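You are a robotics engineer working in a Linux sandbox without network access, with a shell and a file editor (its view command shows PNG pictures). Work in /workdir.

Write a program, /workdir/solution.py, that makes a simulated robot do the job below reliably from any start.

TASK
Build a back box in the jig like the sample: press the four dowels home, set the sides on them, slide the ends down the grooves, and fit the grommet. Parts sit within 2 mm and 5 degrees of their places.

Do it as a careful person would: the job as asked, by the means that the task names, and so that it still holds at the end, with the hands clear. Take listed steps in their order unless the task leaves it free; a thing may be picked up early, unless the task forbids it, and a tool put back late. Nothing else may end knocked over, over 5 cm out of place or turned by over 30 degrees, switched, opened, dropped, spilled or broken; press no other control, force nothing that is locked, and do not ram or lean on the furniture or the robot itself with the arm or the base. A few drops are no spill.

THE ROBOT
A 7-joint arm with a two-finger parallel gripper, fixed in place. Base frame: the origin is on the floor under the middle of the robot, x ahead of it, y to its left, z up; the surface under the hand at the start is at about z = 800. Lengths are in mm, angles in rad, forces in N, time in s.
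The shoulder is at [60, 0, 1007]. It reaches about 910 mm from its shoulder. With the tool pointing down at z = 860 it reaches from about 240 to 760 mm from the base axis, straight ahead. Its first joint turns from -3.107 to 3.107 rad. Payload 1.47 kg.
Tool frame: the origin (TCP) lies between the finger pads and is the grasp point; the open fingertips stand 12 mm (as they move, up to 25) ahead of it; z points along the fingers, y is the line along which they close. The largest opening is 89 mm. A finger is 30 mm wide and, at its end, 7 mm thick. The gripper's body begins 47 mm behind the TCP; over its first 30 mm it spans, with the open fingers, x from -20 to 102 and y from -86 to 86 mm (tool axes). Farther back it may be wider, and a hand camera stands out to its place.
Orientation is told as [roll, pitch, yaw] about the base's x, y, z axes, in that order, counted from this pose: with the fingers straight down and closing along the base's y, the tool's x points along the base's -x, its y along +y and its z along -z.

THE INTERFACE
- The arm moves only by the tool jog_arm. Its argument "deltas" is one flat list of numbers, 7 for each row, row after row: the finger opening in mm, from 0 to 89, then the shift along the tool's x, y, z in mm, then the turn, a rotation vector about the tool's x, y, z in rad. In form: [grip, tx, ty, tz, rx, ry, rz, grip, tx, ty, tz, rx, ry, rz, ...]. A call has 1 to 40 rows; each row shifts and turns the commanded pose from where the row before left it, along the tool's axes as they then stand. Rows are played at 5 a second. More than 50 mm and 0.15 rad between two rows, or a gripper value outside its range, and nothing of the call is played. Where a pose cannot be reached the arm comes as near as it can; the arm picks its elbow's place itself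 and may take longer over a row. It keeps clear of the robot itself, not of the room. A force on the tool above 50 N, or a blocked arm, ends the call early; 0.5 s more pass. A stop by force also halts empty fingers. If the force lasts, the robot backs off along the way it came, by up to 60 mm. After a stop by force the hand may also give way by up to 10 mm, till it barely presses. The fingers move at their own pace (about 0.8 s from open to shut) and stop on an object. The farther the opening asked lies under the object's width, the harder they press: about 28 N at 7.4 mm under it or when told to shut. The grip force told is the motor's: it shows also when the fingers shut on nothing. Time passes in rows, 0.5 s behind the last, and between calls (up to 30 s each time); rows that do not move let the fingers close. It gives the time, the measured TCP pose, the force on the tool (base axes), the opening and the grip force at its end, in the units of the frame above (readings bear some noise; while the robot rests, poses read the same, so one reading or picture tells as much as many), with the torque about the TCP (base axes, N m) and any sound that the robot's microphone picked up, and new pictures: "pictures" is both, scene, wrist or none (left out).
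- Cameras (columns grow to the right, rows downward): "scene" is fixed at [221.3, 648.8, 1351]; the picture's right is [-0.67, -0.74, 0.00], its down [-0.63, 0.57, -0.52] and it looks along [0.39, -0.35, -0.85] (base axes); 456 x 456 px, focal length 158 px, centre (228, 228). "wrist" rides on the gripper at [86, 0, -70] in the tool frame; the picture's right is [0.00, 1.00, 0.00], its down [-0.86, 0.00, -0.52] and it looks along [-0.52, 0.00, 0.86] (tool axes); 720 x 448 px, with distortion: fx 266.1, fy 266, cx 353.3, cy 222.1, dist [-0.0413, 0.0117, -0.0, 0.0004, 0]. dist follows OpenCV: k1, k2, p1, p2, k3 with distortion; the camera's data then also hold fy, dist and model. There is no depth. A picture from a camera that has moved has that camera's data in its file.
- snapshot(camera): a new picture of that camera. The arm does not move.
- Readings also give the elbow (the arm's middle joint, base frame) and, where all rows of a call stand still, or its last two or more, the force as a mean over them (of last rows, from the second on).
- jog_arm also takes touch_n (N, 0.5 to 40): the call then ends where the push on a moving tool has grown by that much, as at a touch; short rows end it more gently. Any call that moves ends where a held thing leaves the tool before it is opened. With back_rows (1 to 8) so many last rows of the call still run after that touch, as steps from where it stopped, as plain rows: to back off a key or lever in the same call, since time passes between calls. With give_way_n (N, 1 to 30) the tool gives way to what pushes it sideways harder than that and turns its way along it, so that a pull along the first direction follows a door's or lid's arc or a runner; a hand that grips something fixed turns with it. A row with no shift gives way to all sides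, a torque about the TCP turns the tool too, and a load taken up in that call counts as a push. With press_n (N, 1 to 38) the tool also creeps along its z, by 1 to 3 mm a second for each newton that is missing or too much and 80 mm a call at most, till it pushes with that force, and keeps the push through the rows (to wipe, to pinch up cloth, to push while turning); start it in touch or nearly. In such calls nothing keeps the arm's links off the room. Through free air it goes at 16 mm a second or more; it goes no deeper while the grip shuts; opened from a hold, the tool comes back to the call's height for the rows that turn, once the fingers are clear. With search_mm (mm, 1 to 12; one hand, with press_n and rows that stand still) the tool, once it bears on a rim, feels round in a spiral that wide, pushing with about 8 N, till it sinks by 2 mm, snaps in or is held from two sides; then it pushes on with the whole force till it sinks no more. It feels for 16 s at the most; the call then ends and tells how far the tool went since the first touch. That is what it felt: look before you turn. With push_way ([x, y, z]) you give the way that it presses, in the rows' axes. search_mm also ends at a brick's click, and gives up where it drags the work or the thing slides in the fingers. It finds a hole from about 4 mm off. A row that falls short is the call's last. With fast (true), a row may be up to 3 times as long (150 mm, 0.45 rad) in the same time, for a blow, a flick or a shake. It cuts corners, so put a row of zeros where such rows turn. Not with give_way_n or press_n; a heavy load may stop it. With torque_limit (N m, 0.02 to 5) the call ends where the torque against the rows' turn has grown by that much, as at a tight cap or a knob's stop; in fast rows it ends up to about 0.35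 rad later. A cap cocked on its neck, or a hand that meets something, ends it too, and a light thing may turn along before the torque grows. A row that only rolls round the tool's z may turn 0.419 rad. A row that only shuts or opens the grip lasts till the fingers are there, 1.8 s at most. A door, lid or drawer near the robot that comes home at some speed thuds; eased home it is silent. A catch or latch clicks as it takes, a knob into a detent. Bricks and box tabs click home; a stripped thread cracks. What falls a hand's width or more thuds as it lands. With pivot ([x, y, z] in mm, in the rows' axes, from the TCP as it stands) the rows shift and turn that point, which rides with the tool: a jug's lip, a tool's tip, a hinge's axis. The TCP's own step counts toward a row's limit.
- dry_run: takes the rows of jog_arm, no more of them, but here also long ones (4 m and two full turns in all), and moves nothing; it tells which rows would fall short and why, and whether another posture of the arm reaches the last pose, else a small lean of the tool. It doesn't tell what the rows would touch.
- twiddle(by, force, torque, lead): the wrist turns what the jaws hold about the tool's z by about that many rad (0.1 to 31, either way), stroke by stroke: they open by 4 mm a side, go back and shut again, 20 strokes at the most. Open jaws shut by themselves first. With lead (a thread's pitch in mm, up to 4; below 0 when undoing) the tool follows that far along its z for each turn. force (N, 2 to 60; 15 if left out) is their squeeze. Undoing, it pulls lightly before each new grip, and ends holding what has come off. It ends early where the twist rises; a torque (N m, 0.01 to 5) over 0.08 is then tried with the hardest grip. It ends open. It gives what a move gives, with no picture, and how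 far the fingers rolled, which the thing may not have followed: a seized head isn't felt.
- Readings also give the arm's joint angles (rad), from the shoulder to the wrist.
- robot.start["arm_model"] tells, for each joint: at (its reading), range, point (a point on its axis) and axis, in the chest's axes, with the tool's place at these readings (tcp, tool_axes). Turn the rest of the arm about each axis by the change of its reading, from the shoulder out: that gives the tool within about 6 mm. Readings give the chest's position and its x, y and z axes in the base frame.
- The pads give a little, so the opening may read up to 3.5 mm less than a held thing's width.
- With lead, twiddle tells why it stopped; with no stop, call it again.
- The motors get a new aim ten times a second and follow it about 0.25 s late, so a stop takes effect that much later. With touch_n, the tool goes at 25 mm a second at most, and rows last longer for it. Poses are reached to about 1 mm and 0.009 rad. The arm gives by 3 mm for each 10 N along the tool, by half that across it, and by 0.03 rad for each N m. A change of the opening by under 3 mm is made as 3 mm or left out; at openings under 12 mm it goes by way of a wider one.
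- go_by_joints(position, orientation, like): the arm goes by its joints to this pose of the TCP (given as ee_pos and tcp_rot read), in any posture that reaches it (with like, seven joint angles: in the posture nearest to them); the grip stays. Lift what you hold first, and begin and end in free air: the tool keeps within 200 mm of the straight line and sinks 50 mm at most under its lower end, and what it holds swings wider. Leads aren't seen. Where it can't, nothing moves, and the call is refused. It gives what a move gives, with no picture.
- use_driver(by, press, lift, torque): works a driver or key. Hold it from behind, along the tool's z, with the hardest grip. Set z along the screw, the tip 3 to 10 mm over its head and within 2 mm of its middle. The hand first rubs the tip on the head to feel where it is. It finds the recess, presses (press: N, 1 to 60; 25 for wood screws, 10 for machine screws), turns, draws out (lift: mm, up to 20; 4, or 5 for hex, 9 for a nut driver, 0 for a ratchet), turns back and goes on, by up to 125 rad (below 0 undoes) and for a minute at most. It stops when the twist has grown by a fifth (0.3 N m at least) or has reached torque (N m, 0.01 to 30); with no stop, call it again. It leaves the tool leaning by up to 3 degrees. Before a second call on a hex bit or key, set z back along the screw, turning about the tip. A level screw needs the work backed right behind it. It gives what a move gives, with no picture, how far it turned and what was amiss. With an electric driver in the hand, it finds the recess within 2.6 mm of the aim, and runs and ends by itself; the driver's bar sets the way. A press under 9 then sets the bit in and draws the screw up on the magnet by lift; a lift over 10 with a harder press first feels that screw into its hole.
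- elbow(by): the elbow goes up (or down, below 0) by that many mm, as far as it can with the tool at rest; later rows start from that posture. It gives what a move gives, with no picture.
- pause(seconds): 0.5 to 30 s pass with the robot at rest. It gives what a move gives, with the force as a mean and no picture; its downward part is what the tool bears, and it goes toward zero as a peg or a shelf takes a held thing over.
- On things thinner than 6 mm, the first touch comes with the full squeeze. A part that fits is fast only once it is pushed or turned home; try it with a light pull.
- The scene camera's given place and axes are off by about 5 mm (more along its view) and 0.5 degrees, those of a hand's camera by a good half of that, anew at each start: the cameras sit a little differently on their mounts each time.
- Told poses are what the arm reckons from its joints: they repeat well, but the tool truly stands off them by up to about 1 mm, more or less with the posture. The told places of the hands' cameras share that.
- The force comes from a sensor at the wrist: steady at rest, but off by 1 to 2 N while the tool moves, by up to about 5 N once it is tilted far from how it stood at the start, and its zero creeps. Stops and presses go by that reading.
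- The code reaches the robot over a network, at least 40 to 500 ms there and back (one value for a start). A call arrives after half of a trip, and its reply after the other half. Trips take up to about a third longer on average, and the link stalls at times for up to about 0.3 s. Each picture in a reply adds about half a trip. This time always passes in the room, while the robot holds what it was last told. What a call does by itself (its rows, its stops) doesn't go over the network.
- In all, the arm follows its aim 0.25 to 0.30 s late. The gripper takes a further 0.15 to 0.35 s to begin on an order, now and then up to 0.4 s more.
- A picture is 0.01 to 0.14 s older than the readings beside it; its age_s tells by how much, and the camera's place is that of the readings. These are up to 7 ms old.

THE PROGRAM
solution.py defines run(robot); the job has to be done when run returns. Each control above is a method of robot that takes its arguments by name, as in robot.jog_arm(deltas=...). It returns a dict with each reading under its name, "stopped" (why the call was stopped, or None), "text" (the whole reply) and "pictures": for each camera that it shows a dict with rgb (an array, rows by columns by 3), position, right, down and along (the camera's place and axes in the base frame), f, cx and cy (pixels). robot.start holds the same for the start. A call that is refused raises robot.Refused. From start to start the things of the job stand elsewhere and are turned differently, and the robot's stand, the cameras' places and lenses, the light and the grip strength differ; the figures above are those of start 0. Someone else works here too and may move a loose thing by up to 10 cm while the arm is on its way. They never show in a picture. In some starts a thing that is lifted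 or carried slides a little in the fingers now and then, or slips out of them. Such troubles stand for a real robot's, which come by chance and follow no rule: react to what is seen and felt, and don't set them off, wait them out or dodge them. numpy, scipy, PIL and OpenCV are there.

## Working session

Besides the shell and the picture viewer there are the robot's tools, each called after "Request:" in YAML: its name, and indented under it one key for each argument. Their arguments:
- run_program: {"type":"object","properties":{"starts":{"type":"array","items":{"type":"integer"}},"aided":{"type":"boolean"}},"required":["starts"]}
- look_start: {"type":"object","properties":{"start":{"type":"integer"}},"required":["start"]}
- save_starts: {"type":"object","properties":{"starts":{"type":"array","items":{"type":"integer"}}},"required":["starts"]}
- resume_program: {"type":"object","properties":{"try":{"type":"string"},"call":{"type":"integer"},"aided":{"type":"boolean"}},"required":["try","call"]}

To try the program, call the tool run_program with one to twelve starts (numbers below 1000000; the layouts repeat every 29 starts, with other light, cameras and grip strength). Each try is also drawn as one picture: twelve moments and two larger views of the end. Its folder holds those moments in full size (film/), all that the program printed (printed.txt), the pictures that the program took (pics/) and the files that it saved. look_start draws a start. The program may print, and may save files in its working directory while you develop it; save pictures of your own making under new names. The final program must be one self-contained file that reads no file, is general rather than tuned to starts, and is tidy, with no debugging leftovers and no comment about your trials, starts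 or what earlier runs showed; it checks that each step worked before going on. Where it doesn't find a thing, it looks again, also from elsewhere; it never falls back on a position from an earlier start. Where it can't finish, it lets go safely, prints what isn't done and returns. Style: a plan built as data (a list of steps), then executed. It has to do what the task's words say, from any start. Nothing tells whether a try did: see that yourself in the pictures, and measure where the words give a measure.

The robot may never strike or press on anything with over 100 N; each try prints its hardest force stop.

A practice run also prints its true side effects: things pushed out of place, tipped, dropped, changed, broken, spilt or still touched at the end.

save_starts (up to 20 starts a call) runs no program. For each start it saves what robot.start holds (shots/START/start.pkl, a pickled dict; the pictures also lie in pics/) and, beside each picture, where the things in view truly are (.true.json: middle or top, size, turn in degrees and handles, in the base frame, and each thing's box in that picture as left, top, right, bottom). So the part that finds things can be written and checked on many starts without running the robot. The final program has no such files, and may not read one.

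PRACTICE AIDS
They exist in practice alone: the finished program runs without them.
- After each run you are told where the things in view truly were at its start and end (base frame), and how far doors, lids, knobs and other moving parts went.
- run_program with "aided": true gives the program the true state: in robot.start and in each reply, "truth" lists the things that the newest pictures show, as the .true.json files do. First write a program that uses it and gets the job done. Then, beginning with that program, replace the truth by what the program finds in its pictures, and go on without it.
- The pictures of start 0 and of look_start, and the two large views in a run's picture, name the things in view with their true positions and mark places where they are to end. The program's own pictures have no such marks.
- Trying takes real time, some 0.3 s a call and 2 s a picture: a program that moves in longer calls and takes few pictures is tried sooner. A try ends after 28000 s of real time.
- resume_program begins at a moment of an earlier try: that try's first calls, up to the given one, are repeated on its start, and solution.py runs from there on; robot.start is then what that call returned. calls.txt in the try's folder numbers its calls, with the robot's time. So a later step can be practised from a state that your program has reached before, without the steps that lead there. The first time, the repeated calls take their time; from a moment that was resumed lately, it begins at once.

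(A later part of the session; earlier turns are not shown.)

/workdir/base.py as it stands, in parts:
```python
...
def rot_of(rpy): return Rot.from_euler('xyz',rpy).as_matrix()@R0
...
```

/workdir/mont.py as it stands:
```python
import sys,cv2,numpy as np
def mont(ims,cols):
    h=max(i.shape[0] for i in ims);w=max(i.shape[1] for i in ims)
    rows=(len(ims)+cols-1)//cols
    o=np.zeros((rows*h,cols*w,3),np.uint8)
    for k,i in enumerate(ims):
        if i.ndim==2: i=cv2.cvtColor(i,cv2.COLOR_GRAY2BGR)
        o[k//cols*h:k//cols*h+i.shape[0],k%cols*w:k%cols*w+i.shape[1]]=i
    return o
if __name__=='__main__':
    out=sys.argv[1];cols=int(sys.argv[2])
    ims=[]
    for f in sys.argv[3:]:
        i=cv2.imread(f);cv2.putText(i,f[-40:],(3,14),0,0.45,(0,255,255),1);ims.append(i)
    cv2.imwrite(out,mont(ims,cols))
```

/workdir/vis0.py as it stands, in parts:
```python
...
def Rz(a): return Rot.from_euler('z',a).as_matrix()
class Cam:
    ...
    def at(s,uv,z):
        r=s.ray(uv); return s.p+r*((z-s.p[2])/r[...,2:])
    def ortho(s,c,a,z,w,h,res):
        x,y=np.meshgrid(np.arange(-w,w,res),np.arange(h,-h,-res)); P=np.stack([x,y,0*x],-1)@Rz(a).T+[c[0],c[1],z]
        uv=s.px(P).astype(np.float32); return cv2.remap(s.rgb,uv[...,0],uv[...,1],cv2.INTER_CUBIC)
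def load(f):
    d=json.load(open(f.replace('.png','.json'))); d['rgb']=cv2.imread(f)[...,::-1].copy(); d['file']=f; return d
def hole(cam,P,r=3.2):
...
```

```bash
cd /workdir; cat runs/006*/printed.txt | cut -c1-420 | sed 's/  */ /g'
```

```text
{'stopped': None, 'text': 'every row is in reach', 'every row is in reach': '', 'truth': [{'name': 'grooved side', 'centre': [244.0, 558.0, 821.0], 'size': [200.0, 12.0, 42.0], 'yaw': 37.0, 'tilt': 0, 'foot_top_z': [800.0, 842.0]}, {'name': 'grooved side', 'centre': [119.0, 595.0, 821.0], 'size': [200.0, 12.0, 42.0], 'yaw': 32.0, 'tilt': 0, 'foot_top_z': [800.0, 842.0]}, {'name': 'plain end', 'centre': [513.0, 358.0,
{'stopped': None, 'text': 'would fall short: row 1 (row 1: the arm is stretched; short by 704.0 mm and 0.0 rad; no clear posture reaches the last pose from here)', 'would fall short': 'row 1 (row 1: the arm is stretched; short by 704.0 mm and 0.0 rad; no clear posture reaches the last pose from here)', 'truth': [{'name': 'grooved side', 'centre': [244.0, 558.0, 821.0], 'size': [200.0, 12.0, 42.0], 'yaw': 37.0, 'tilt'
[380. 482. 870.] [ 0. 0. 52.] -> [379.8 481.9 870.1] [-0.2 -0.1 0.1] [-0.1 -0.2 51.9] [0.0, 0.0, 0.0] None 2.7
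[380.2 482. 870. ] [ 0. 0. 52.] -> [379.7 481.8 869.9] [-0.5 -0.2 -0.1] [-0.1 -0.1 51.9] [0.1, -0.1, 0.1] None 3.7
[380.4 482. 870. ] [ 0. 0. 52.] -> [380.8 481.8 869.7] [ 0.4 -0.2 -0.3] [-0.1 -0.1 51.9] [0.0, -0.2, 0.2] None 4.6
[380.6 482. 870. ] [ 0. 0. 52.] -> [380.7 481.9 869.7] [ 0.1 -0.1 -0.3] [-0.1 -0.1 51.9] [0.0, -0.3, 0.2] None 5.4
[380.8 482. 870. ] [ 0. 0. 52.] -> [380.7 481.9 869.8] [-0.1 -0.1 -0.2] [-0.1 -0.1 51.9] [0.0, -0.3, 0.2] None 6.3
[381. 482. 870.] [ 0. 0. 52.] -> [380.7 481.9 869.8] [-0.3 -0.1 -0.2] [-0.1 -0.1 51.9] [0.0, -0.3, 0.1] None 7.2
[381.2 482. 870. ] [ 0. 0. 52.] -> [380.7 481.9 869.7] [-0.5 -0.1 -0.3] [-0.1 -0.1 51.9] [0.1, -0.2, 0.2] None 8.1
[381.4 482. 870. ] [ 0. 0. 52.] -> [381.9 481.2 869.9] [ 0.5 -0.8 -0.1] [-0.1 -0.1 51.9] [0.0, -0.1, 0.4] None 8.9
[381.6 482. 870. ] [ 0. 0. 52.] -> [381.8 481.2 869.9] [ 0.2 -0.8 -0.1] [-0.1 -0.1 51.9] [0.0, 0.0, 0.3] None 9.8
[381.8 482. 870. ] [ 0. 0. 52.] -> [381.8 481.2 869.9] [ 0. -0.8 -0.1] [-0.1 -0.1 51.9] [0.0, -0.1, 0.4] None 10.7
[382. 482. 870.] [ 0. 0. 52.] -> [381.8 481.2 869.9] [-0.2 -0.8 -0.1] [-0.1 -0.1 51.9] [-0.1, -0.1, 0.3] None 11.6
[382.2 482. 870. ] [ 0. 0. 52.] -> [381.8 481.3 869.9] [-0.4 -0.7 -0.1] [-0.1 -0.1 51.9] [-0.2, -0.1, 0.4] None 12.5
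[382.4 482. 870. ] [ 0. 0. 52.] -> [382.7 481.1 869.6] [ 0.3 -0.9 -0.4] [-0.1 -0.1 51.9] [0.0, 0.0, 0.3] None 13.4
[382.2 482. 870. ] [ 0. 0. 52.] -> [382.6 481.1 869.6] [ 0.4 -0.9 -0.4] [-0.1 -0.1 51.9] [0.0, -0.1, 0.3] None 14.2
[382. 482. 870.] [ 0. 0. 52.] -> [381.7 481.4 869.8] [-0.3 -0.6 -0.2] [-0.1 -0.1 51.9] [0.0, -0.2, 0.1] None 15.1
[381.8 482. 870. ] [ 0. 0. 52.] -> [381.8 481.4 869.9] [ 0. -0.6 -0.1] [-0.1 -0.1 51.9] [0.0, -0.2, 0.0] None 16.0
[381.6 482. 870. ] [ 0. 0. 52.] -> [381.8 481.4 869.8] [ 0.2 -0.6 -0.2] [-0.1 -0.1 51.9] [0.1, -0.2, 0.0] None 16.9
[381.4 482. 870. ] [ 0. 0. 52.] -> [381.8 481.3 869.8] [ 0.4 -0.7 -0.2] [-0.1 -0.1 51.9] [0.0, -0.2, 0.0] None 17.8
[381.2 482. 870. ] [ 0. 0. 52.] -> [381.8 481.3 869.8] [ 0.6 -0.7 -0.2] [-0.1 -0.1 51.9] [0.0, -0.1, 0.1] None 18.6
[381. 482. 870.] [ 0. 0. 52.] -> [380.6 481.7 869.9] [-0.4 -0.3 -0.1] [-0.1 -0.1 51.9] [-0.1, -0.1, 0.1] None 19.5
[380.8 482. 870. ] [ 0. 0. 52.] -> [380.8 481.7 869.9] [ 0. -0.3 -0.1] [-0.1 -0.1 51.9] [0.1, -0.2, 0.1] None 20.4
[380.6 482. 870. ] [ 0. 0. 52.] -> [380.8 481.6 869.9] [ 0.2 -0.4 -0.1] [-0.1 -0.1 51.9] [0.1, -0.2, 0.0] None 21.3
[380.4 482. 870. ] [ 0. 0. 52.] -> [380.8 481.6 869.9] [ 0.4 -0.4 -0.1] [-0.1 -0.1 51.9] [0.1, -0.2, 0.1] None 22.2
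[380.2 482. 870. ] [ 0. 0. 52.] -> [379.7 481.8 869.6] [-0.5 -0.2 -0.4] [-0.1 -0.1 51.9] [0.1, -0.4, 0.1] None 23.1
[380. 482. 870.] [ 0. 0. 52.] -> [379.8 481.7 869.6] [-0.2 -0.3 -0.4] [-0.1 -0.1 51.9] [0.0, -0.4, 0.0] None 23.9
[380. 482.2 870. ] [ 0. 0. 52.] -> [379.8 481.7 869.6] [-0.2 -0.5 -0.4] [-0.1 -0.1 51.9] [0.0, -0.3, 0.1] None 24.8
[380. 482.4 870. ] [ 0. 0. 52.] -> [379.8 482.8 869.7] [-0.2 0.4 -0.3] [-0.1 -0.1 51.9] [0.0, -0.3, 0.1] None 25.7
[380. 482.6 870. ] [ 0. 0. 52.] -> [379.8 482.7 869.8] [-0.2 0.1 -0.2] [-0.1 -0.1 51.9] [-0.1, -0.3, 0.2] None 26.6
[380. 482.8 870. ] [ 0. 0. 52.] -> [379.8 482.7 869.8] [-0.2 -0.1 -0.2] [-0.1 -0.1 51.9] [0.0, -0.3, 0.2] None 27.4
[380. 483. 870.] [ 0. 0. 52.] -> [379.8 482.7 869.8] [-0.2 -0.3 -0.2] [-0.1 -0.1 51.9] [0.0, -0.2, 0.3] None 28.3
[380. 483.2 870. ] [ 0. 0. 52.] -> [379.8 482.7 869.8] [-0.2 -0.5 -0.2] [-0.1 -0.1 51.9] [-0.1, -0.3, 0.2] None 29.2
[380. 483.4 870. ] [ 0. 0. 52.] -> [379.9 484.1 869.9] [-0.1 0.7 -0.1] [-0.1 -0.1 51.9] [0.0, -0.3, 0.2] None 30.1
[380. 483.6 870. ] [ 0. 0. 52.] -> [379.9 484. 869.9] [-0.1 0.4 -0.1] [-0.1 -0.1 51.9] [0.0, -0.3, 0.3] None 30.9
[380. 483.8 870. ] [ 0. 0. 52.] -> [379.9 484. 869.9] [-0.1 0.2 -0.1] [-0.1 -0.1 51.9] [0.0, -0.4, 0.2] None 31.8
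[380. 484. 870.] [ 0. 0. 52.] -> [379.9 484. 869.9] [-0.1 0. -0.1] [-0.1 -0.1 51.9] [0.0, -0.3, 0.3] None 32.7
[380. 484.2 870. ] [ 0. 0. 52.] -> [380.2 484.9 870. ] [0.2 0.7 0. ] [-0.1 -0.1 51.9] [0.0, -0.1, 0.3] None 33.6
[380. 484.4 870. ] [ 0. 0. 52.] -> [380.2 484.8 869.9] [ 0.2 0.4 -0.1] [-0.1 -0.1 51.9] [0.1, -0.2, 0.2] None 34.5
[380. 484.2 870. ] [ 0. 0. 52.] -> [380.2 484.8 869.9] [ 0.2 0.6 -0.1] [-0.1 -0.1 51.9] [0.0, -0.1, 0.2] None 35.3
[380. 484. 870.] [ 0. 0. 52.] -> [380.2 484.8 869.9] [ 0.2 0.8 -0.1] [-0.1 -0.1 51.9] [0.1, -0.2, 0.3] None 36.2
[380. 483.8 870. ] [ 0. 0. 52.] -> [380.2 483.8 869.8] [ 0.2 0. -0.2] [-0.1 -0.1 51.9] [0.0, -0.2, 0.3] None 37.1
[380. 483.6 870. ] [ 0. 0. 52.] -> [380.2 483.9 869.9] [ 0.2 0.3 -0.1] [-0.1 -0.1 51.9] [0.0, -0.2, 0.3] None 38.0
[380. 483.4 870. ] [ 0. 0. 52.] -> [380.2 483.9 869.9] [ 0.2 0.5 -0.1] [-0.1 -0.1 51.9] [0.0, -0.2, 0.3] None 38.9
[380. 483.2 870. ] [ 0. 0. 52.] -> [380.2 483.9 869.9] [ 0.2 0.7 -0.1] [-0.1 -0.1 51.9] [-0.1, -0.2, 0.3] None 39.7
[380. 483. 870.] [ 0. 0. 52.] -> [379.9 482.8 869.7] [-0.1 -0.2 -0.3] [-0.1 -0.1 51.9] [0.0, -0.2, 0.3] None 40.6
[380. 482.8 870. ] [ 0. 0. 52.] -> [379.9 482.9 869.8] [-0.1 0.1 -0.2] [-0.1 -0.1 51.9] [0.0, -0.1, 0.3] None 41.5
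[380. 482.6 870. ] [ 0. 0. 52.] -> [379.9 482.9 869.8] [-0.1 0.3 -0.2] [-0.1 -0.1 51.9] [0.0, -0.2, 0.3] None 42.4
[380. 482.4 870. ] [ 0. 0. 52.] -> [379.9 482.9 869.8] [-0.1 0.5 -0.2] [-0.1 -0.1 51.9] [-0.1, -0.2, 0.3] None 43.2
[380. 482.2 870. ] [ 0. 0. 52.] -> [379.9 482.9 869.8] [-0.1 0.7 -0.2] [-0.1 -0.1 51.9] [0.0, -0.1, 0.3] None 44.1
[380. 482. 870.] [ 0. 0. 52.] -> [379.7 481.8 869.8] [-0.3 -0.2 -0.2] [-0.1 -0.1 51.9] [0.1, -0.1, 0.3] None 45.0
[380. 482. 870.2] [ 0. 0. 52.] -> [379.7 481.9 869.7] [-0.3 -0.1 -0.5] [-0.1 -0.1 51.9] [0.1, -0.1, 0.4] None 45.9
[380. 482. 870.4] [ 0. 0. 52.] -> [379.7 481.9 869.8] [-0.3 -0.1 -0.6] [-0.1 -0.1 51.9] [0.0, -0.1, 0.3] None 46.8
[380. 482. 870.6] [ 0. 0. 52.] -> [379.9 481.9 870.9] [-0.1 -0.1 0.3] [-0.1 -0.1 51.9] [0.1, -0.2, 0.2] None 47.7
[380. 482. 870.8] [ 0. 0. 52.] -> [379.9 481.9 870.7] [-0.1 -0.1 -0.1] [-0.1 -0.1 51.9] [0.0, -0.2, 0.1] None 48.5
[380. 482. 871.] [ 0. 0. 52.] -> [379.9 481.8 870.7] [-0.1 -0.2 -0.3] [-0.1 -0.1 51.9] [0.1, -0.2, 0.1] None 49.4
[380. 482. 871.2] [ 0. 0. 52.] -> [379.9 481.8 870.7] [-0.1 -0.2 -0.5] [-0.1 -0.1 51.9] [0.0, -0.2, 0.1] None 50.3
[380. 482. 871.4] [ 0. 0. 52.] -> [379.9 481.8 870.7] [-0.1 -0.2 -0.7] [-0.1 -0.1 51.9] [-0.1, -0.3, 0.1] None 51.2
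[380. 482. 871.6] [ 0. 0. 52.] -> [379.6 481.8 871.9] [-0.4 -0.2 0.3] [-0.1 -0.1 51.9] [-0.1, -0.3, 0.3] None 52.0
[380. 482. 871.8] [ 0. 0. 52.] -> [379.6 481.7 871.7] [-0.4 -0.3 -0.1] [-0.1 -0.1 51.9] [0.0, -0.2, 0.2] None 52.9
[380. 482. 872.] [ 0. 0. 52.] -> [379.6 481.7 871.8] [-0.4 -0.3 -0.2] [-0.1 -0.1 51.9] [0.0, -0.3, 0.3] None 53.8
[380. 482. 872.2] [ 0. 0. 52.] -> [379.6 481.8 871.7] [-0.4 -0.2 -0.5] [-0.1 -0.1 51.9] [0.0, -0.1, 0.2] None 54.7
[380. 482. 872.4] [ 0. 0. 52.] -> [379.6 481.8 871.7] [-0.4 -0.2 -0.7] [-0.1 -0.1 51.9] [0.0, -0.2, 0.4] None 55.6
[380. 482. 872.2] [ 0. 0. 52.] -> [379.6 481.7 871.7] [-0.4 -0.3 -0.5] [-0.1 -0.1 51.9] [0.1, -0.2, 0.3] None 56.5
[380. 482. 872.] [ 0. 0. 52.] -> [379.6 481.8 871.8] [-0.4 -0.2 -0.2] [-0.1 -0.1 51.9] [0.1, -0.2, 0.3] None 57.3
[380. 482. 871.8] [ 0. 0. 52.] -> [379.6 481.8 871.8] [-0.4 -0.2 -0. ] [-0.1 -0.1 51.9] [0.0, -0.1, 0.3] None 58.2
[380. 482. 871.6] [ 0. 0. 52.] -> [379.6 481.8 871.8] [-0.4 -0.2 0.2] [-0.1 -0.1 51.9] [0.0, -0.3, 0.2] None 59.1
[380. 482. 871.4] [ 0. 0. 52.] -> [379.6 481.8 871.8] [-0.4 -0.2 0.4] [-0.1 -0.1 51.9] [0.0, -0.2, 0.4] None 60.0
[380. 482. 871.2] [ 0. 0. 52.] -> [379.5 481.9 870.7] [-0.5 -0.1 -0.5] [-0.1 -0.1 51.9] [0.2, -0.3, 0.2] None 60.9
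[380. 482. 871.] [ 0. 0. 52.] -> [379.6 482.1 871. ] [-0.4 0.1 -0. ] [-0.1 -0.1 51.9] [0.1, -0.3, 0.2] None 61.7
[380. 482. 870.8] [ 0. 0. 52.] -> [379.6 482. 871. ] [-0.4 0. 0.2] [-0.1 -0.1 51.9] [0.1, -0.3, 0.2] None 62.6
[380. 482. 870.6] [ 0. 0. 52.] -> [379.6 482.1 871. ] [-0.4 0.1 0.4] [-0.1 -0.1 51.9] [0.1, -0.2, 0.2] None 63.5
[380. 482. 870.4] [ 0. 0. 52.] -> [379.7 482.1 869.7] [-0.3 0.1 -0.7] [-0.1 -0.1 51.9] [0.3, -0.3, 0.3] None 64.4
[380. 482. 870.2] [ 0. 0. 52.] -> [379.8 482.1 869.8] [-0.2 0.1 -0.4] [-0.1 -0.1 51.9] [0.2, -0.2, 0.4] None 65.2
[380. 482. 870.] [ 0. 0. 52.] -> [379.8 482.1 869.8] [-0.2 0.1 -0.2] [-0.1 -0.1 51.9] [0.2, -0.3, 0.3] None 66.1
[380. 482. 870.] [ 0.09 -0.12 52. ] -> [379.7 482.1 869.8] [-0.3 0.1 -0.2] [-0.1 -0.1 51.9] [0.2, -0.2, 0.3] None 67.0
[380. 482. 870.] [ 0.18 -0.24 52. ] -> [379.8 482.1 869.8] [-0.2 0.1 -0.2] [-0.1 -0.1 51.9] [0.2, -0.2, 0.3] None 67.9
[380. 482. 870.] [ 0.28 -0.35 52. ] -> [380. 482.4 869.7] [ 0. 0.4 -0.3] [ 0.2 -0.2 52. ] [0.3, -0.3, 0.1] None 68.7
[380. 482. 870.] [ 0.37 -0.47 52. ] -> [380.5 482.1 869.8] [ 0.5 0.1 -0.2] [ 0.2 -0.2 51.9] [0.3, -0.3, 0.2] None 69.6
[380. 482. 870.] [ 0.46 -0.59 52. ] -> [380.4 482. 870. ] [0.4 0. 0. ] [ 0.4 -0.7 51.9] [0.2, -0.2, 0.2] None 70.5
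[380. 482. 870.] [ 0.55 -0.71 52. ] -> [380.4 481.9 869.7] [ 0.4 -0.1 -0.3] [ 0.4 -0.7 51.9] [0.1, -0.3, 0.2] None 71.4
[380. 482. 870.] [ 0.65 -0.83 52. ] -> [380.5 482. 869.8] [ 0.5 0. -0.2] [ 0.4 -0.7 51.9] [0.2, -0.3, 0.2] None 72.3
[380. 482. 870.] [ 0.74 -0.95 51.99] -> [380.5 482. 869.8] [ 0.5 0. -0.2] [ 0.6 -1.2 51.9] [0.1, -0.4, 0.3] None 73.1
[380. 482. 870.] [ 0.65 -0.83 52. ] -> [380.4 481.9 869.8] [ 0.4 -0.1 -0.2] [ 0.6 -1.1 51.9] [0.2, -0.4, 0.3] None 74.0
[380. 482. 870.] [ 0.55 -0.71 52. ] -> [380.5 481.9 869.8] [ 0.5 -0.1 -0.2] [ 0.4 -0.7 51.9] [0.0, -0.3, 0.3] None 74.9
[380. 482. 870.] [ 0.46 -0.59 52. ] -> [380.5 482. 869.8] [ 0.5 0. -0.2] [ 0.4 -0.7 51.9] [0.1, -0.2, 0.3] None 75.8
[380. 482. 870.] [ 0.37 -0.47 52. ] -> [380.4 482. 869.8] [ 0.4 0. -0.2] [ 0.4 -0.7 51.9] [0.1, -0.2, 0.3] None 76.7
[380. 482. 870.] [ 0.28 -0.35 52. ] -> [380.4 482. 869.5] [ 0.4 0. -0.5] [ 0.2 -0.2 51.9] [0.1, -0.3, 0.3] None 77.5
[380. 482. 870.] [ 0.18 -0.24 52. ] -> [380.5 482.1 869.9] [ 0.5 0.1 -0.1] [ 0.2 -0.3 51.9] [0.1, -0.3, 0.2] None 78.4
[380. 482. 870.] [ 0.09 -0.12 52. ] -> [380.5 482. 869.8] [ 0.5 0. -0.2] [ 0.2 -0.3 51.9] [0.1, -0.3, 0.2] None 79.3
[380. 482. 870.] [ 0. 0. 52.] -> [380.4 481.9 869.7] [ 0.4 -0.1 -0.3] [ 0. 0.2 51.9] [0.0, -0.4, 0.1] None 80.2
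[380. 482. 870.] [ 0. 0. 52.15] -> [380.5 482.1 869.8] [ 0.5 0.1 -0.2] [ 0. 0.2 51.9] [0.1, -0.3, 0.1] None 81.0
[380. 482. 870.] [ 0. 0. 52.3] -> [380.5 482.1 869.8] [ 0.5 0.1 -0.2] [ 0. 0.2 52.4] [0.1, -0.2, 0.2] None 81.9
[380. 482. 870.] [ 0. 0. 52.45] -> [380.5 482.1 869.8] [ 0.5 0.1 -0.2] [ 0. 0.2 52.4] [0.1, -0.2, 0.2] None 82.8
[380. 482. 870.] [ 0. 0. 52.6] -> [380.5 482.1 869.8] [ 0.5 0.1 -0.2] [ 0. 0.2 52.4] [0.1, -0.2, 0.2] None 83.7
[380. 482. 870.] [ 0. 0. 52.75] -> [380.5 482.1 869.8] [ 0.5 0.1 -0.2] [ 0. 0.2 52.9] [0.1, -0.1, 0.3] None 84.6
[380. 482. 870.] [ 0. 0. 52.9] -> [380.5 482.1 869.8] [ 0.5 0.1 -0.2] [ 0. 0.2 52.9] [0.1, -0.1, 0.3] None 85.4
[380. 482. 870.] [ 0. 0. 53.05] -> [380.5 482.1 869.8] [ 0.5 0.1 -0.2] [ 0. 0.2 52.9] [0.0, -0.1, 0.2] None 86.3
[380. 482. 870.] [ 0. 0. 53.2] -> [380.5 482.1 869.8] [ 0.5 0.1 -0.2] [ 0. 0.2 52.9] [0.2, -0.1, 0.3] None 87.2
[380. 482. 870.] [ 0. 0. 53.05] -> [380.5 482.1 869.8] [ 0.5 0.1 -0.2] [ 0. 0.2 52.9] [0.2, -0.1, 0.3] None 88.1
[380. 482. 870.] [ 0. 0. 52.9] -> [380.5 482.1 869.8] [ 0.5 0.1 -0.2] [ 0. 0.2 52.9] [0.1, -0.1, 0.2] None 89.0
[380. 482. 870.] [ 0. 0. 52.75] -> [380.5 482.1 869.8] [ 0.5 0.1 -0.2] [ 0. 0.2 52.9] [0.2, -0.1, 0.3] None 89.8
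[380. 482. 870.] [ 0. 0. 52.6] -> [380.5 482.1 869.8] [ 0.5 0.1 -0.2] [ 0. 0.2 52.9] [0.2, -0.1, 0.3] None 90.7
[380. 482. 870.] [ 0. 0. 52.45] -> [380.5 482.1 869.8] [ 0.5 0.1 -0.2] [ 0. 0.2 52.4] [0.1, -0.1, 0.1] None 91.6
[380. 482. 870.] [ 0. 0. 52.3] -> [380.5 482.1 869.8] [ 0.5 0.1 -0.2] [ 0. 0.2 52.4] [0.1, -0.3, 0.2] None 92.5
[380. 482. 870.] [ 0. 0. 52.15] -> [380.5 482.1 869.8] [ 0.5 0.1 -0.2] [ 0. 0.2 52.4] [0.1, -0.3, 0.2] None 93.3
[380. 482. 870.] [ 0. 0. 52.] -> [380.5 482.1 869.8] [ 0.5 0.1 -0.2] [ 0. 0.2 51.9] [0.0, -0.3, 0.3] None 94.2
[400. 482. 870.] [ 0. 0. 52.] -> [400.2 482.5 870.2] [0.2 0.5 0.2] [ 0. 0.2 52. ] [0.0, -0.4, 0.3] None 95.1
[380. 482. 870.] [ 0. 0. 52.] -> [380.1 482.1 870.3] [0.1 0.1 0.3] [ 0. 0.2 51.9] [0.1, -0.3, 0.3] None 96.6
[360. 482. 870.] [ 0. 0. 52.] -> [360. 481.5 870.2] [ 0. -0.5 0.2] [ 0. 0.2 51.9] [-0.1, -0.2, 0.3] None 97.7
[380. 482. 870.] [ 0. 0. 52.] -> [380. 481.8 869.7] [ 0. -0.2 -0.3] [ 0. 0.2 51.9] [-0.1, -0.3, 0.1] None 99.2
[380. 502. 870.] [ 0. 0. 52.] -> [380.4 501.8 869.9] [ 0.4 -0.2 -0.1] [-0.1 0.2 51.9] [0.3, -0.4, 0.5] None 100.1
[380. 482. 870.] [ 0. 0. 52.] -> [380. 481.9 869.8] [ 0. -0.1 -0.2] [ 0. 0.2 51.9] [0.2, -0.2, 0.3] None 101.6
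[380. 462. 870.] [ 0. 0. 52.] -> [379.4 461.9 869.9] [-0.6 -0.1 -0.1] [ 0. 0.1 51.9] [0.0, -0.2, 0.4] None 102.7
[380. 482. 870.] [ 0. 0. 52.] -> [379.7 482.2 869.6] [-0.3 0.2 -0.4] [ 0. 0.2 51.9] [0.1, -0.5, 0.4] None 104.2
[380. 482. 890.] [ 0. 0. 52.] -> [379.3 481.7 889.2] [-0.7 -0.3 -0.8] [ 0. 0.3 51.9] [-0.1, -0.3, 0.0] None 105.2
[380. 482. 870.] [ 0. 0. 52.] -> [379.9 481.7 869.6] [-0.1 -0.3 -0.4] [ 0. 0.2 51.9] [0.1, -0.5, 0.3] None 106.7
[380. 482. 850.] [ 0. 0. 52.] -> [380.3 482.1 849.7] [ 0.3 0.1 -0.3] [ 0. 0.2 51.9] [0.3, -0.3, 0.4] None 107.6
[380. 482. 870.] [ 0. 0. 52.] -> [379.8 482. 869.8] [-0.2 0. -0.2] [ 0. 0.2 51.9] [0.1, -0.5, 0.3] None 109.1
```

```bash
cd /workdir; cat > t.py <<'E'
from vis0 import *
x=np.load('he1.npy')
S=np.array([[-1,-1],[1,-1],[1,1],[-1,1.]])
H=np.c_[S*x[3:5],np.zeros(4)]@Rz(x[2]).T+[x[0],x[1],x[5]]
for f in sorted(glob.glob('runs/006_start1/pics/*wrist.png'))[1:]:
    c=Cam(load(f),x[6:])
    hs=[hole(c,P) for P in H]
    print(f[-14:],c.p0,c.d['along'],c.d['right'],c.d['age_s'],[(c.at(h[0],x[5])-P)[:2].round(2).tolist() for h,P in zip(hs,H) if h])
import pickle
L=pickle.load(open('runs/006_start1/log.pkl','rb'))
for o in L[-12:]:
    if 'wrist' in o['pictures']:
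        c=Cam(o['pictures']['wrist']); 
        from base import rot_of
        R=rot_of(o['tcp_rot']); print(R.T@(c.p0-o['ee_pos']),(R.T@c.R0).round(4).tolist())
E
python3 t.py
```

```text
/003_wrist.png [325.6 414.2 941.2] [0.3231, 0.4052, -0.8552] [-0.7868, 0.6172, -0.0048] 0.044 [[0.01, 0.18], [0.05, 0.23], [-0.13, 0.08], [0.06, 0.13]]
/127_wrist.png [326.2 414.4 941.8] [0.3182, 0.4023, -0.8585] [-0.7871, 0.6168, -0.0027] 0.025 [[-0.04, -0.08], [-0.14, 0.01], [-0.34, -0.24], [-0.07, -0.24]]
/129_wrist.png [326.1 414.2 941.3] [0.3183, 0.4024, -0.8583] [-0.787, 0.6169, -0.0026] 0.043 [[0.06, 0.09], [0.08, 0.08], [0.01, -0.03], [0.12, 0.09]]
/132_wrist.png [326.3 414.2 941.4] [0.3184, 0.4023, -0.8583] [-0.787, 0.617, -0.0027] 0.021 [[0.05, 0.06], [0.02, 0.08], [-0.14, -0.05], [0.06, -0.03]]
/134_wrist.png [326.1 414.4 941.2] [0.3182, 0.4025, -0.8583] [-0.7872, 0.6167, -0.0026] 0.027 [[0.07, 0.17], [0.06, 0.12], [-0.04, 0.06], [0.12, 0.1]]
/136_wrist.png [325.8 414.  941.4] [0.3183, 0.4024, -0.8583] [-0.7871, 0.6168, -0.0027] 0.015 [[0.02, 0.05], [-0.03, 0.08], [-0.11, -0.07], [0.05, 0.0]]
/139_wrist.png [326.1 414.5 941.5] [0.3184, 0.4026, -0.8582] [-0.7871, 0.6168, -0.0027] 0.013 [[0.02, 0.05], [0.02, 0.08], [-0.13, -0.08], [0.03, -0.06]]
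[ 86.81892845   0.65753603 -71.15329444] [[0.0001, -0.8564, -0.5163], [1.0, 0.0015, -0.0023], [0.0027, -0.5163, 0.8564]]
[ 86.74062483   0.71922591 -71.25360845] [[-0.0, -0.8563, -0.5166], [1.0, 0.0014, -0.0023], [0.0026, -0.5166, 0.8562]]
[ 86.69594967   0.50012754 -71.25378716] [[-0.0001, -0.8563, -0.5165], [1.0, 0.0013, -0.0024], [0.0027, -0.5165, 0.8563]]
[ 86.71296389   0.35973341 -71.2537191 ] [[0.0003, -0.8563, -0.5165], [1.0, 0.0016, -0.0021], [0.0026, -0.5165, 0.8563]]
[ 86.94350723   0.81494452 -71.45279852] [[0.0001, -0.8563, -0.5165], [1.0, 0.0015, -0.0023], [0.0027, -0.5165, 0.8563]]
[ 86.53894243   0.62350731 -71.35441599] [[0.0001, -0.8562, -0.5167], [1.0, 0.0015, -0.0022], [0.0027, -0.5167, 0.8562]]
```

```bash
cd /workdir; cat > lay.py <<'E'
import json,pickle,numpy as np
from vis0 import Rz
def layout(s):
    T={}
    for c in ('scene','wrist'):
        for t in json.load(open(f'shots/{s}/pics/000_{c}.true.json'))['things']:
            T[(t['name'],tuple(t['centre']))]=t
    T=list(T.values()); g=lambda n:[t for t in T if t['name']==n]
    if g('plywood back'): c=np.array(g('plywood back')[0]['centre']);a=np.radians(g('plywood back')[0]['yaw'])
    else:
        a=np.radians(g('wooden dowel')[0]['yaw']); c=np.mean([t['centre'] for t in g('wooden dowel')],0)+Rz(a)@[0,125,-6]
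    return c,a,g
if __name__=='__main__':
  from base import rot_of
  for s in range(29):
    d=pickle.load(open(f'shots/{s}/start.pkl','rb')); c,a,g=layout(s); sh=np.array(d['arm_model']['point'][0])+d['chest position']
    r=lambda p:int(np.hypot(*(np.array(p)-sh)[:2]))
    az=lambda p:np.degrees(np.arctan2(p[1]-sh[1],p[0]-sh[0]))
    w=d['pictures']['wrist']; R=np.array(d['arm_model']['tool_axes']).T
    print(s,sh.round(),'back',c[:2].round(),'az-localy',round(az(c)-np.degrees(a)-90),'holes',[r(c+Rz(a)@[x,44,0]) for x in(-62,0,62)],'ends',r(g('notched end')[0]['centre']),'sides',[(r(t['centre']),round((t['yaw']-az(t['centre'])+90)%180-90)) for t in g('grooved side')],'grom',[(r(t['centre']),round((t['yaw']-az(t['centre'])+90)%180-90)) for t in g('cable grommet')],(R.T@(w['position']-d['ee_pos'])).round(1),w['cx'],w['cy'],w['dist'][0])
E
python3 lay.py
```

```text
0 [  60.    0. 1007.] back [408. 484.] az-localy 6 holes [648, 639, 636] ends 598 sides [(589, -4), (658, -60)] grom [(656, -62)] [ 86.7   0.6 -71.5] 353.3 222.1 -0.0413
1 [  60.    0. 1007.] back [380. 482.] az-localy 4 holes [629, 622, 621] ends 589 sides [(587, -35), (597, -52)] grom [(494, -34)] [ 86.7   0.7 -71.4] 353.3 222.1 -0.0413
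2 [  60.   -0. 1007.] back [345. 566.] az-localy 12 holes [691, 676, 667] ends 610 sides [(664, -44), (776, 47)] grom [(576, 33)] [ 86.7   0.5 -71.5] 353.3 222.1 -0.0413
3 [  60.    0. 1007.] back [561. 491.] az-localy 3 holes [751, 745, 744] ends 708 sides [(552, 76), (762, -82)] grom [(672, -82)] [ 86.6   0.6 -71.2] 353.3 222.1 -0.0413
4 [  60.   -0. 1007.] back [470. 499.] az-localy 2 holes [694, 689, 690] ends 664 sides [(629, 26), (730, 48)] grom [(541, -13)] [ 86.4   0.6 -71.4] 353.3 222.1 -0.0413
5 [  60.    0. 1007.] back [442. 539.] az-localy 11 holes [716, 703, 695] ends 641 sides [(482, 73), (677, -13)] grom [(563, 59)] [ 86.4   0.5 -71.4] 353.3 222.1 -0.0413
6 [  60.    0. 1007.] back [485. 567.] az-localy 11 holes [765, 751, 742] ends 686 sides [(681, -23), (708, -27)] grom [(791, -49)] [ 86.9   0.6 -71.3] 353.3 222.1 -0.0413
7 [  60.    0. 1007.] back [453. 507.] az-localy 14 holes [701, 684, 672] ends 611 sides [(689, -53), (744, 13)] grom [(510, -89)] [ 86.7   0.5 -71.4] 353.3 222.1 -0.0413
8 [  60.    0. 1007.] back [537. 459.] az-localy -1 holes [707, 705, 709] ends 692 sides [(672, -8), (627, -27)] grom [(765, 12)] [ 86.5   0.7 -71.2] 353.3 222.1 -0.0413
9 [  60.   -0. 1007.] back [251. 498.] az-localy 26 holes [601, 573, 551] ends 464 sides [(586, -32), (735, -16)] grom [(667, 52)] [ 86.6   0.7 -71.3] 353.3 222.1 -0.0413
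10 [  60.    0. 1007.] back [358. 510.] az-localy 8 holes [644, 634, 629] ends 588 sides [(612, -11), (698, -58)] grom [(487, 25)] [ 86.7   0.7 -71.3] 353.3 222.1 -0.0413
11 [  60.    0. 1007.] back [478. 445.] az-localy 1 holes [658, 654, 656] ends 636 sides [(613, -7), (665, 5)] grom [(653, -41)] [ 86.7   0.5 -71.6] 353.3 222.1 -0.0413
12 [  60.   -0. 1007.] back [404. 528.] az-localy 7 holes [683, 673, 669] ends 628 sides [(620, -16), (719, -42)] grom [(481, 9)] [ 86.6   0.6 -71.2] 353.3 222.1 -0.0413
13 [  60.    0. 1007.] back [414. 507.] az-localy 4 holes [669, 662, 660] ends 630 sides [(608, -28), (658, -33)] grom [(500, 79)] [ 86.3   0.5 -71.7] 353.3 222.1 -0.0413
14 [  60.    0. 1007.] back [420. 531.] az-localy 13 holes [700, 684, 674] ends 615 sides [(669, -26), (742, 68)] grom [(685, -89)] [ 86.7   0.6 -71.5] 353.3 222.1 -0.0413
15 [  60.    0. 1007.] back [415. 513.] az-localy 10 holes [680, 667, 659] ends 608 sides [(782, 70), (615, 90)] grom [(665, -72)] [ 86.8   0.4 -71.6] 353.3 222.1 -0.0413
16 [  60.    0. 1007.] back [577. 439.] az-localy -1 holes [724, 722, 725] ends 705 sides [(669, -10), (713, -25)] grom [(658, -66)] [ 86.8   0.4 -71.2] 353.3 222.1 -0.0413
17 [  60.    0. 1007.] back [438. 554.] az-localy 7 holes [723, 714, 710] ends 666 sides [(736, -29), (687, -41)] grom [(519, -53)] [ 86.8   0.4 -71.2] 353.3 222.1 -0.0413
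18 [  60.    0. 1007.] back [526. 372.] az-localy 1 holes [643, 640, 642] ends 623 sides [(558, -7), (668, 84)] grom [(517, 10)] [ 86.6   0.8 -71.1] 353.3 222.1 -0.0413
19 [  60.   -0. 1007.] back [430. 550.] az-localy 13 holes [721, 705, 695] ends 636 sides [(692, -27), (728, -24)] grom [(565, 47)] [ 86.5   0.6 -71.2] 353.3 222.1 -0.0413
20 [  60.    0. 1007.] back [410. 440.] az-localy 9 holes [618, 605, 599] ends 554 sides [(638, 30), (486, 72)] grom [(644, 33)] [ 86.5   0.7 -71.3] 353.3 222.1 -0.0413
21 [  60.    0. 1007.] back [424. 582.] az-localy 11 holes [743, 730, 721] ends 666 sides [(702, -52), (614, 77)] grom [(648, 39)] [ 86.5   0.2 -71.4] 353.3 222.1 -0.0413
22 [  60.    0. 1007.] back [505. 536.] az-localy 9 holes [752, 740, 733] ends 682 sides [(677, -42), (752, -49)] grom [(635, -17)] [ 86.4   0.7 -71.4] 353.3 222.1 -0.0413
23 [  60.    0. 1007.] back [245. 511.] az-localy 25 holes [610, 583, 562] ends 477 sides [(616, -45), (749, 41)] grom [(572, 83)] [ 86.5   0.4 -71.3] 353.3 222.1 -0.0413
24 [  60.    0. 1007.] back [536. 102.] az-localy -35 holes [493, 523, 558] ends 636 sides [(390, 30), (417, 80)] grom [(629, 45)] [ 87.4   0.8 -71. ] 353.3 222.1 -0.0413
25 [  60.    0. 1007.] back [373. 473.] az-localy 13 holes [626, 610, 599] ends 544 sides [(588, -39), (565, -24)] grom [(405, -1)] [ 86.9   0.6 -71.4] 353.3 222.1 -0.0413
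26 [  60.   -0. 1007.] back [495. 470.] az-localy 6 holes [693, 684, 680] ends 641 sides [(703, -25), (706, -25)] grom [(559, -21)] [ 86.7   0.4 -71.6] 353.3 222.1 -0.0413
27 [  60.    0. 1007.] back [559. 431.] az-localy -1 holes [704, 703, 707] ends 687 sides [(665, -4), (659, -63)] grom [(791, -40)] [ 86.6   0.7 -71.5] 353.3 222.1 -0.0413
28 [  60.    0. 1007.] back [478. 488.] az-localy 9 holes [698, 685, 679] ends 632 sides [(560, 77), (673, -65)] grom [(784, 10)] [ 86.8   0.6 -71.6] 353.3 222.1 -0.0413
```

```bash
cd /workdir; cat > t.py <<'E'
from vis0 import *
from mont import mont
x=np.load('he1.npy'); P='runs/004_start1/pics/'
L=lambda u,v: np.array([x[0],x[1],0])+Rz(x[2])@[u,v,0]
def view(f,c,a,z,w,h,res=.1,g=5):
    I=Cam(load(P+f+'_wrist.png'),x[6:]).ortho(c,a,z,w,h,res)[...,::-1]
    I=(255*(I/255.)**.6).astype(np.uint8).copy()
    for u in np.arange(-(w//g)*g,w,g):
        k=int((u+w)/res); I[::4,k]=(0,255,255) if u else (0,0,255)
    for v in np.arange(-(h//g)*g+g,h,g):
        k=int((h-v)/res); I[k,::4]=(0,255,255) if v else (0,0,255)
    return I
a=np.radians(37); c=np.array([244,558,0])
ims=[view('052',c+Rz(a)@[-85,0,0],a,841,25,15),view('058',c+Rz(a)@[-85,0,0],a,841,25,15),view('058',c+Rz(a)@[85,0,0],a,841,25,15)]
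ga=np.radians(-171);gc=[420,339]
ims+=[view('042',gc,ga+np.pi/2,826,25,15),view('047',gc,ga+np.pi/2,826,25,15),view('024',gc,ga+np.pi/2,826,25,15)]
A=mont(ims,3)
B=mont([view('024',L(205,-15),x[2]+np.pi/2,845,50,35,.1333),view('019',L(205,-15),x[2]+np.pi/2,845,50,35,.1333),view('014',L(0,-125),x[2],829,50,20,.1333),view('042',L(0,-125),x[2],829,50,20,.1333)],2)
cv2.imwrite('v/a.png',A);cv2.imwrite('v/b.png',B)
E
python3 t.py
```

```text
(no output)
```

View /workdir/v/a.png

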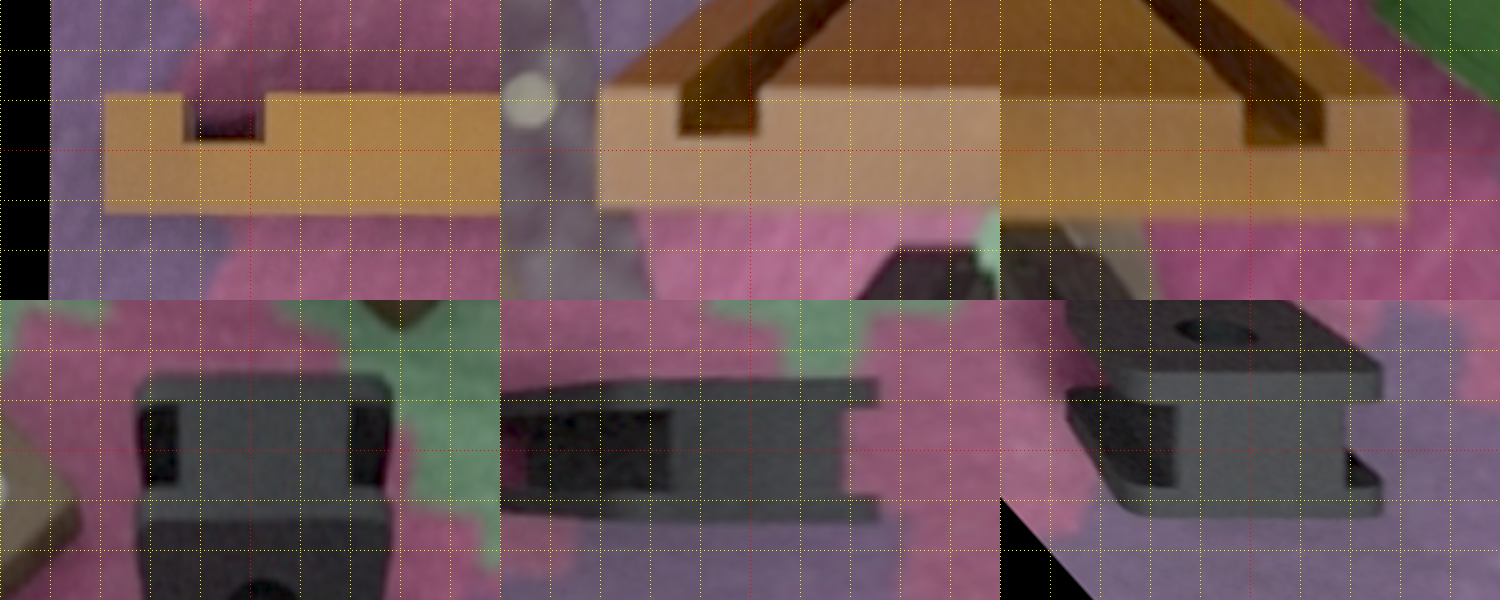

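View /workdir/v/b.png

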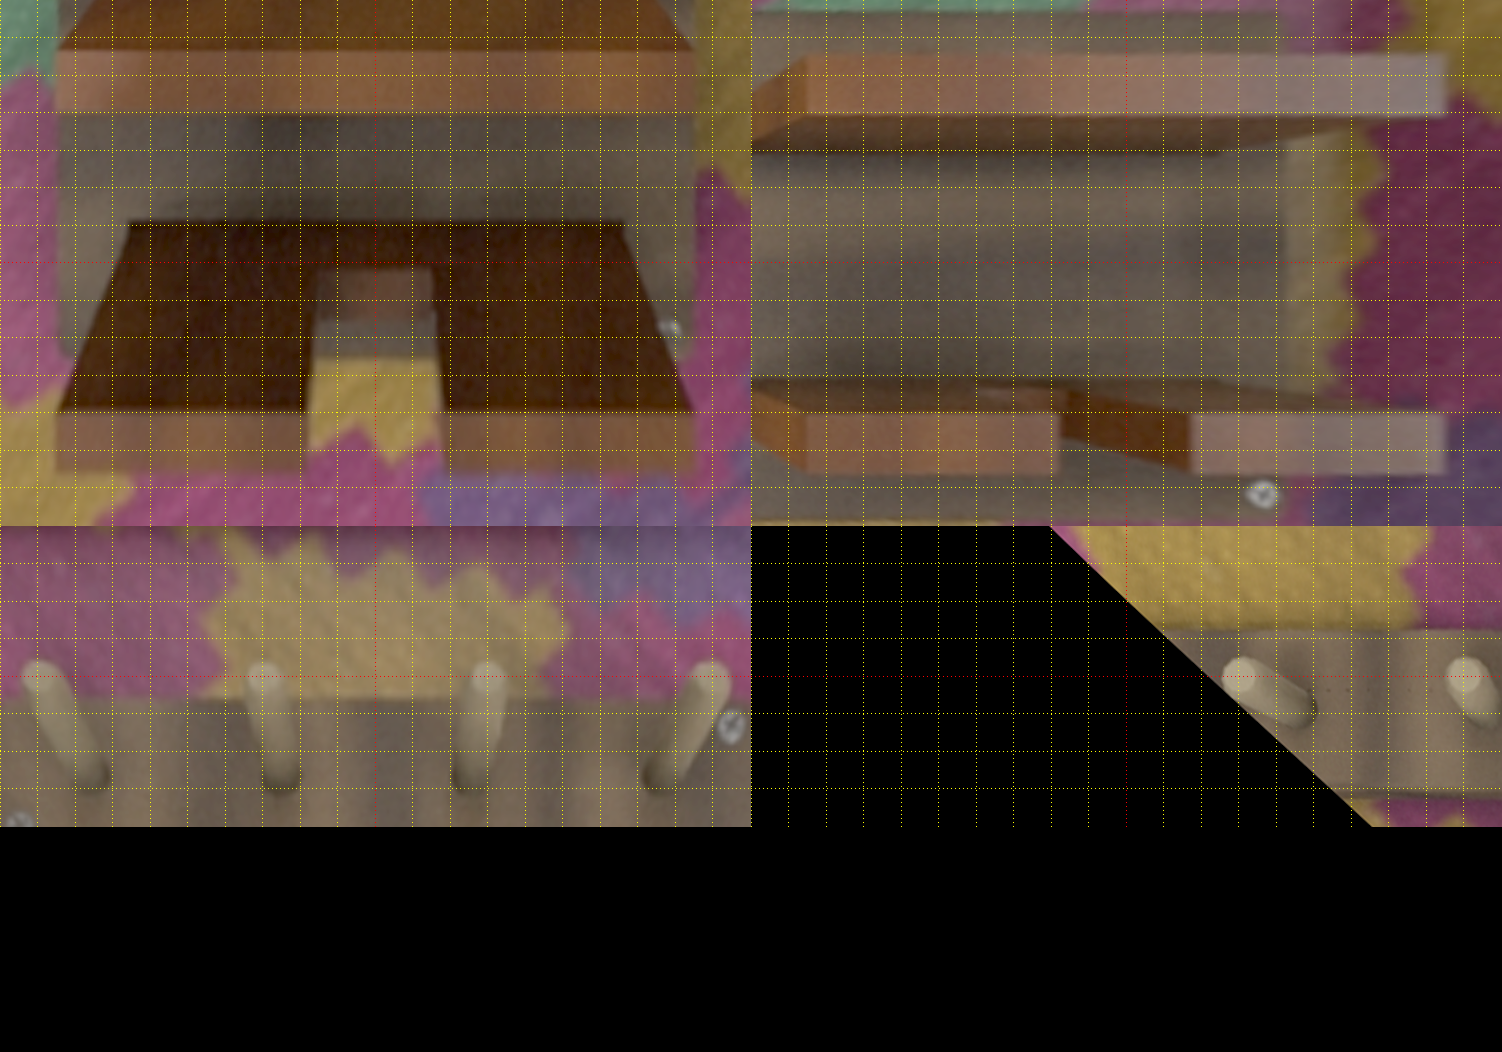

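```bash
cd /workdir; cat > base2.py <<'E'
import pickle,time
R0=np.diag([-1.,1,-1])
HE=np.array([-1.4796,-2.0703,3.161,.0005,.0012,.0069])
def rot_of(rpy): return Rot.from_euler('xyz',rpy).as_matrix()@R0
def down(yaw,tilt=0.,roll=0.): return Rz(yaw)@Rot.from_euler('y',tilt).as_matrix()@Rot.from_euler('x',roll).as_matrix()@R0
np.set_printoptions(suppress=True,linewidth=200)
class Arm:
    def __init__(s,robot):
        s.r=robot; s.take(robot.start); s.grip=round(robot.start['width']); s.log=[]; s.cp=s.p.copy(); s.cR=s.R.copy(); s.F0=np.zeros(3); s.n=0
        s.frame(np.array([380.2,481.53,815.]),-.6689)
    def frame(s,c,a): s.c=c; s.a=a; s.B=Rz(a)
    def L(s,x,y,z): return s.c+s.B@[x,y,z]
    def loc(s,p): return (np.array(p)-s.c)@s.B
    def take(s,o):
        s.o=o; s.p=np.array(o['ee_pos'],float); s.R=rot_of(o['tcp_rot']); s.F=np.array(o.get('mean force',o['contact_force']))
        if 'wrist' in o.get('pictures',{}): s.cam=Cam(o['pictures']['wrist'],HE)
        return o
    def rows(s,p,R,step=40,turn=0.14):
        rv=Rot.from_matrix(s.cR.T@R).as_rotvec(); d=np.array(p)-s.cp
        n=max(1,int(np.ceil(max(np.linalg.norm(d)/step,np.linalg.norm(rv)/turn))))
        out=[];Rc=s.cR
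        for i in range(n):
            out.append([s.grip,*(Rc.T@d/n),*(rv/n)]); Rc=Rc@Rot.from_rotvec(rv/n).as_matrix()
        return out
    def jog(s,rows,tag='',**k):
        o=s.take(s.r.jog_arm(deltas=[float(v) for r in rows for v in r],**k)); s.n+=1
        s.log.append({a:b for a,b in o.items() if a not in('pictures','truth')})
        s.tag=tag
        return o
    def show(s):
        o=s.o; extra={k:v for k,v in o.items() if 'sound' in k or 'heard' in k}
        print(s.n,s.tag,'cmd',s.loc(s.cp).round(1),'at',s.loc(s.p).round(1),'dR',np.degrees(Rot.from_matrix(s.R@s.cR.T).as_rotvec()@s.B).round(1),'F',((s.F-s.F0)@s.B).round(1),'T',(np.array(o['torque'])@s.B).round(2),'w',o['width'],round(o['gripper_force']),(o['stopped'] or '')[:60],extra or '','PIC' if o.get('pictures') else '')
    def go(s,p,R=None,step=40,still=0,tag='',**k):
        R=s.cR if R is None else R; p=np.array(p,float)
        rows=s.rows(p,R,step)+[[s.grip,0,0,0,0,0,0]]*still
        while len(rows)>40:
            s.jog(rows[:40]); rows=rows[40:]
        o=s.jog(rows,tag,**k)
        if o['stopped']:
            d=p-s.cp; d/=np.linalg.norm(d)+1e-9; p=s.cp+d*(d@(s.p-s.cp))
        s.cp=p; s.cR=R; s.show()
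        return o
    def by(s,x,y,z,**k): return s.go(s.cp+s.B@[x,y,z],**k)
    def fingers(s,w,**k):
        s.grip=w; o=s.jog([[w,0,0,0,0,0,0]]*2,'grip',**k); s.show(); return o
    def servo(s,p,n=3):
        for i in range(n):
            e=p-s.p
            if np.abs(e[:2]).max()<.5: break
            s.go(s.cp+np.where(np.abs(e)>.5,np.sign(e)*np.maximum(1,np.round(np.abs(e))),0)*[1,1,0],still=1,tag='servo')
    def sync(s):
        s.cp=s.p.copy()
E
cat > ex4.py <<'E'
def run(robot):
    A=Arm(robot); L=A.L; R=down(A.a-np.pi/2)
    A.grip=16
    A.go(L(0,-125,120),R)
    for k,(dx,hx,hy,off) in enumerate([(-45,-62,44,(0,0)),(-15,62,44,(.7,0)),(15,-62,-44,(0,1.2)),(45,62,-44,(-1.8,0))]):
        A.grip=16
        A.go(L(dx,-125,60),R,still=2,pictures='wrist',tag='over'); A.F0=A.F.copy()
        A.go(L(dx,-125,28),step=10,still=1,tag='down'); A.servo(L(dx,-125,28))
        pick=A.loc(A.p)-[dx,-125,0]
        A.fingers(0,pictures='wrist')
        A.by(0,0,3,step=1); A.by(0,0,30,step=10,still=1,pictures='wrist')
        A.go(L(hx,hy,70))
        A.go(L(hx,hy,43),step=10,still=2,pictures='wrist',tag='hover'); A.F0=A.F.copy()
        t=L(hx+off[0],hy+pick[1]+off[1],43); A.servo(t)
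        print('  offset now',(A.loc(A.p)-[hx,hy+pick[1],0]).round(2))
        for i in range(14):
            A.by(0,0,-2,step=1,still=2,tag='push')
            f=(A.F-A.F0)
            if f[2]>(30 if k==0 else 14): break
        if k>0 and A.loc(A.p)[2]>38:
            o=A.jog([[0,0,0,0,0,0,0]]*3,'search',press_n=25,search_mm=4); A.show(); print(o['text'])
        A.jog([[0,0,0,0,0,0,0]],pictures='wrist')
        A.fingers(16); A.sync(); A.by(0,0,30,step=10,still=2,pictures='wrist'); A.sync()
        A.fingers(0)
        A.go(L(hx,hy,55),still=1); A.F0=A.F.copy()
        A.go(L(hx,hy,30),step=1.5,touch_n=4,tag='touch')
        for i in range(10):
            A.by(0,-.4,-3,step=1.5,still=2,tag='press')
            if (A.F-A.F0)[2]>38: break
        print(A.o['text'])
        A.go(L(hx,hy,70),step=10,still=1,pictures='wrist')
    pickle.dump(A.log,open('log.pkl','wb'))
E
cat vis0.py base2.py ex4.py > solution.py
```

```text
(no output)
```

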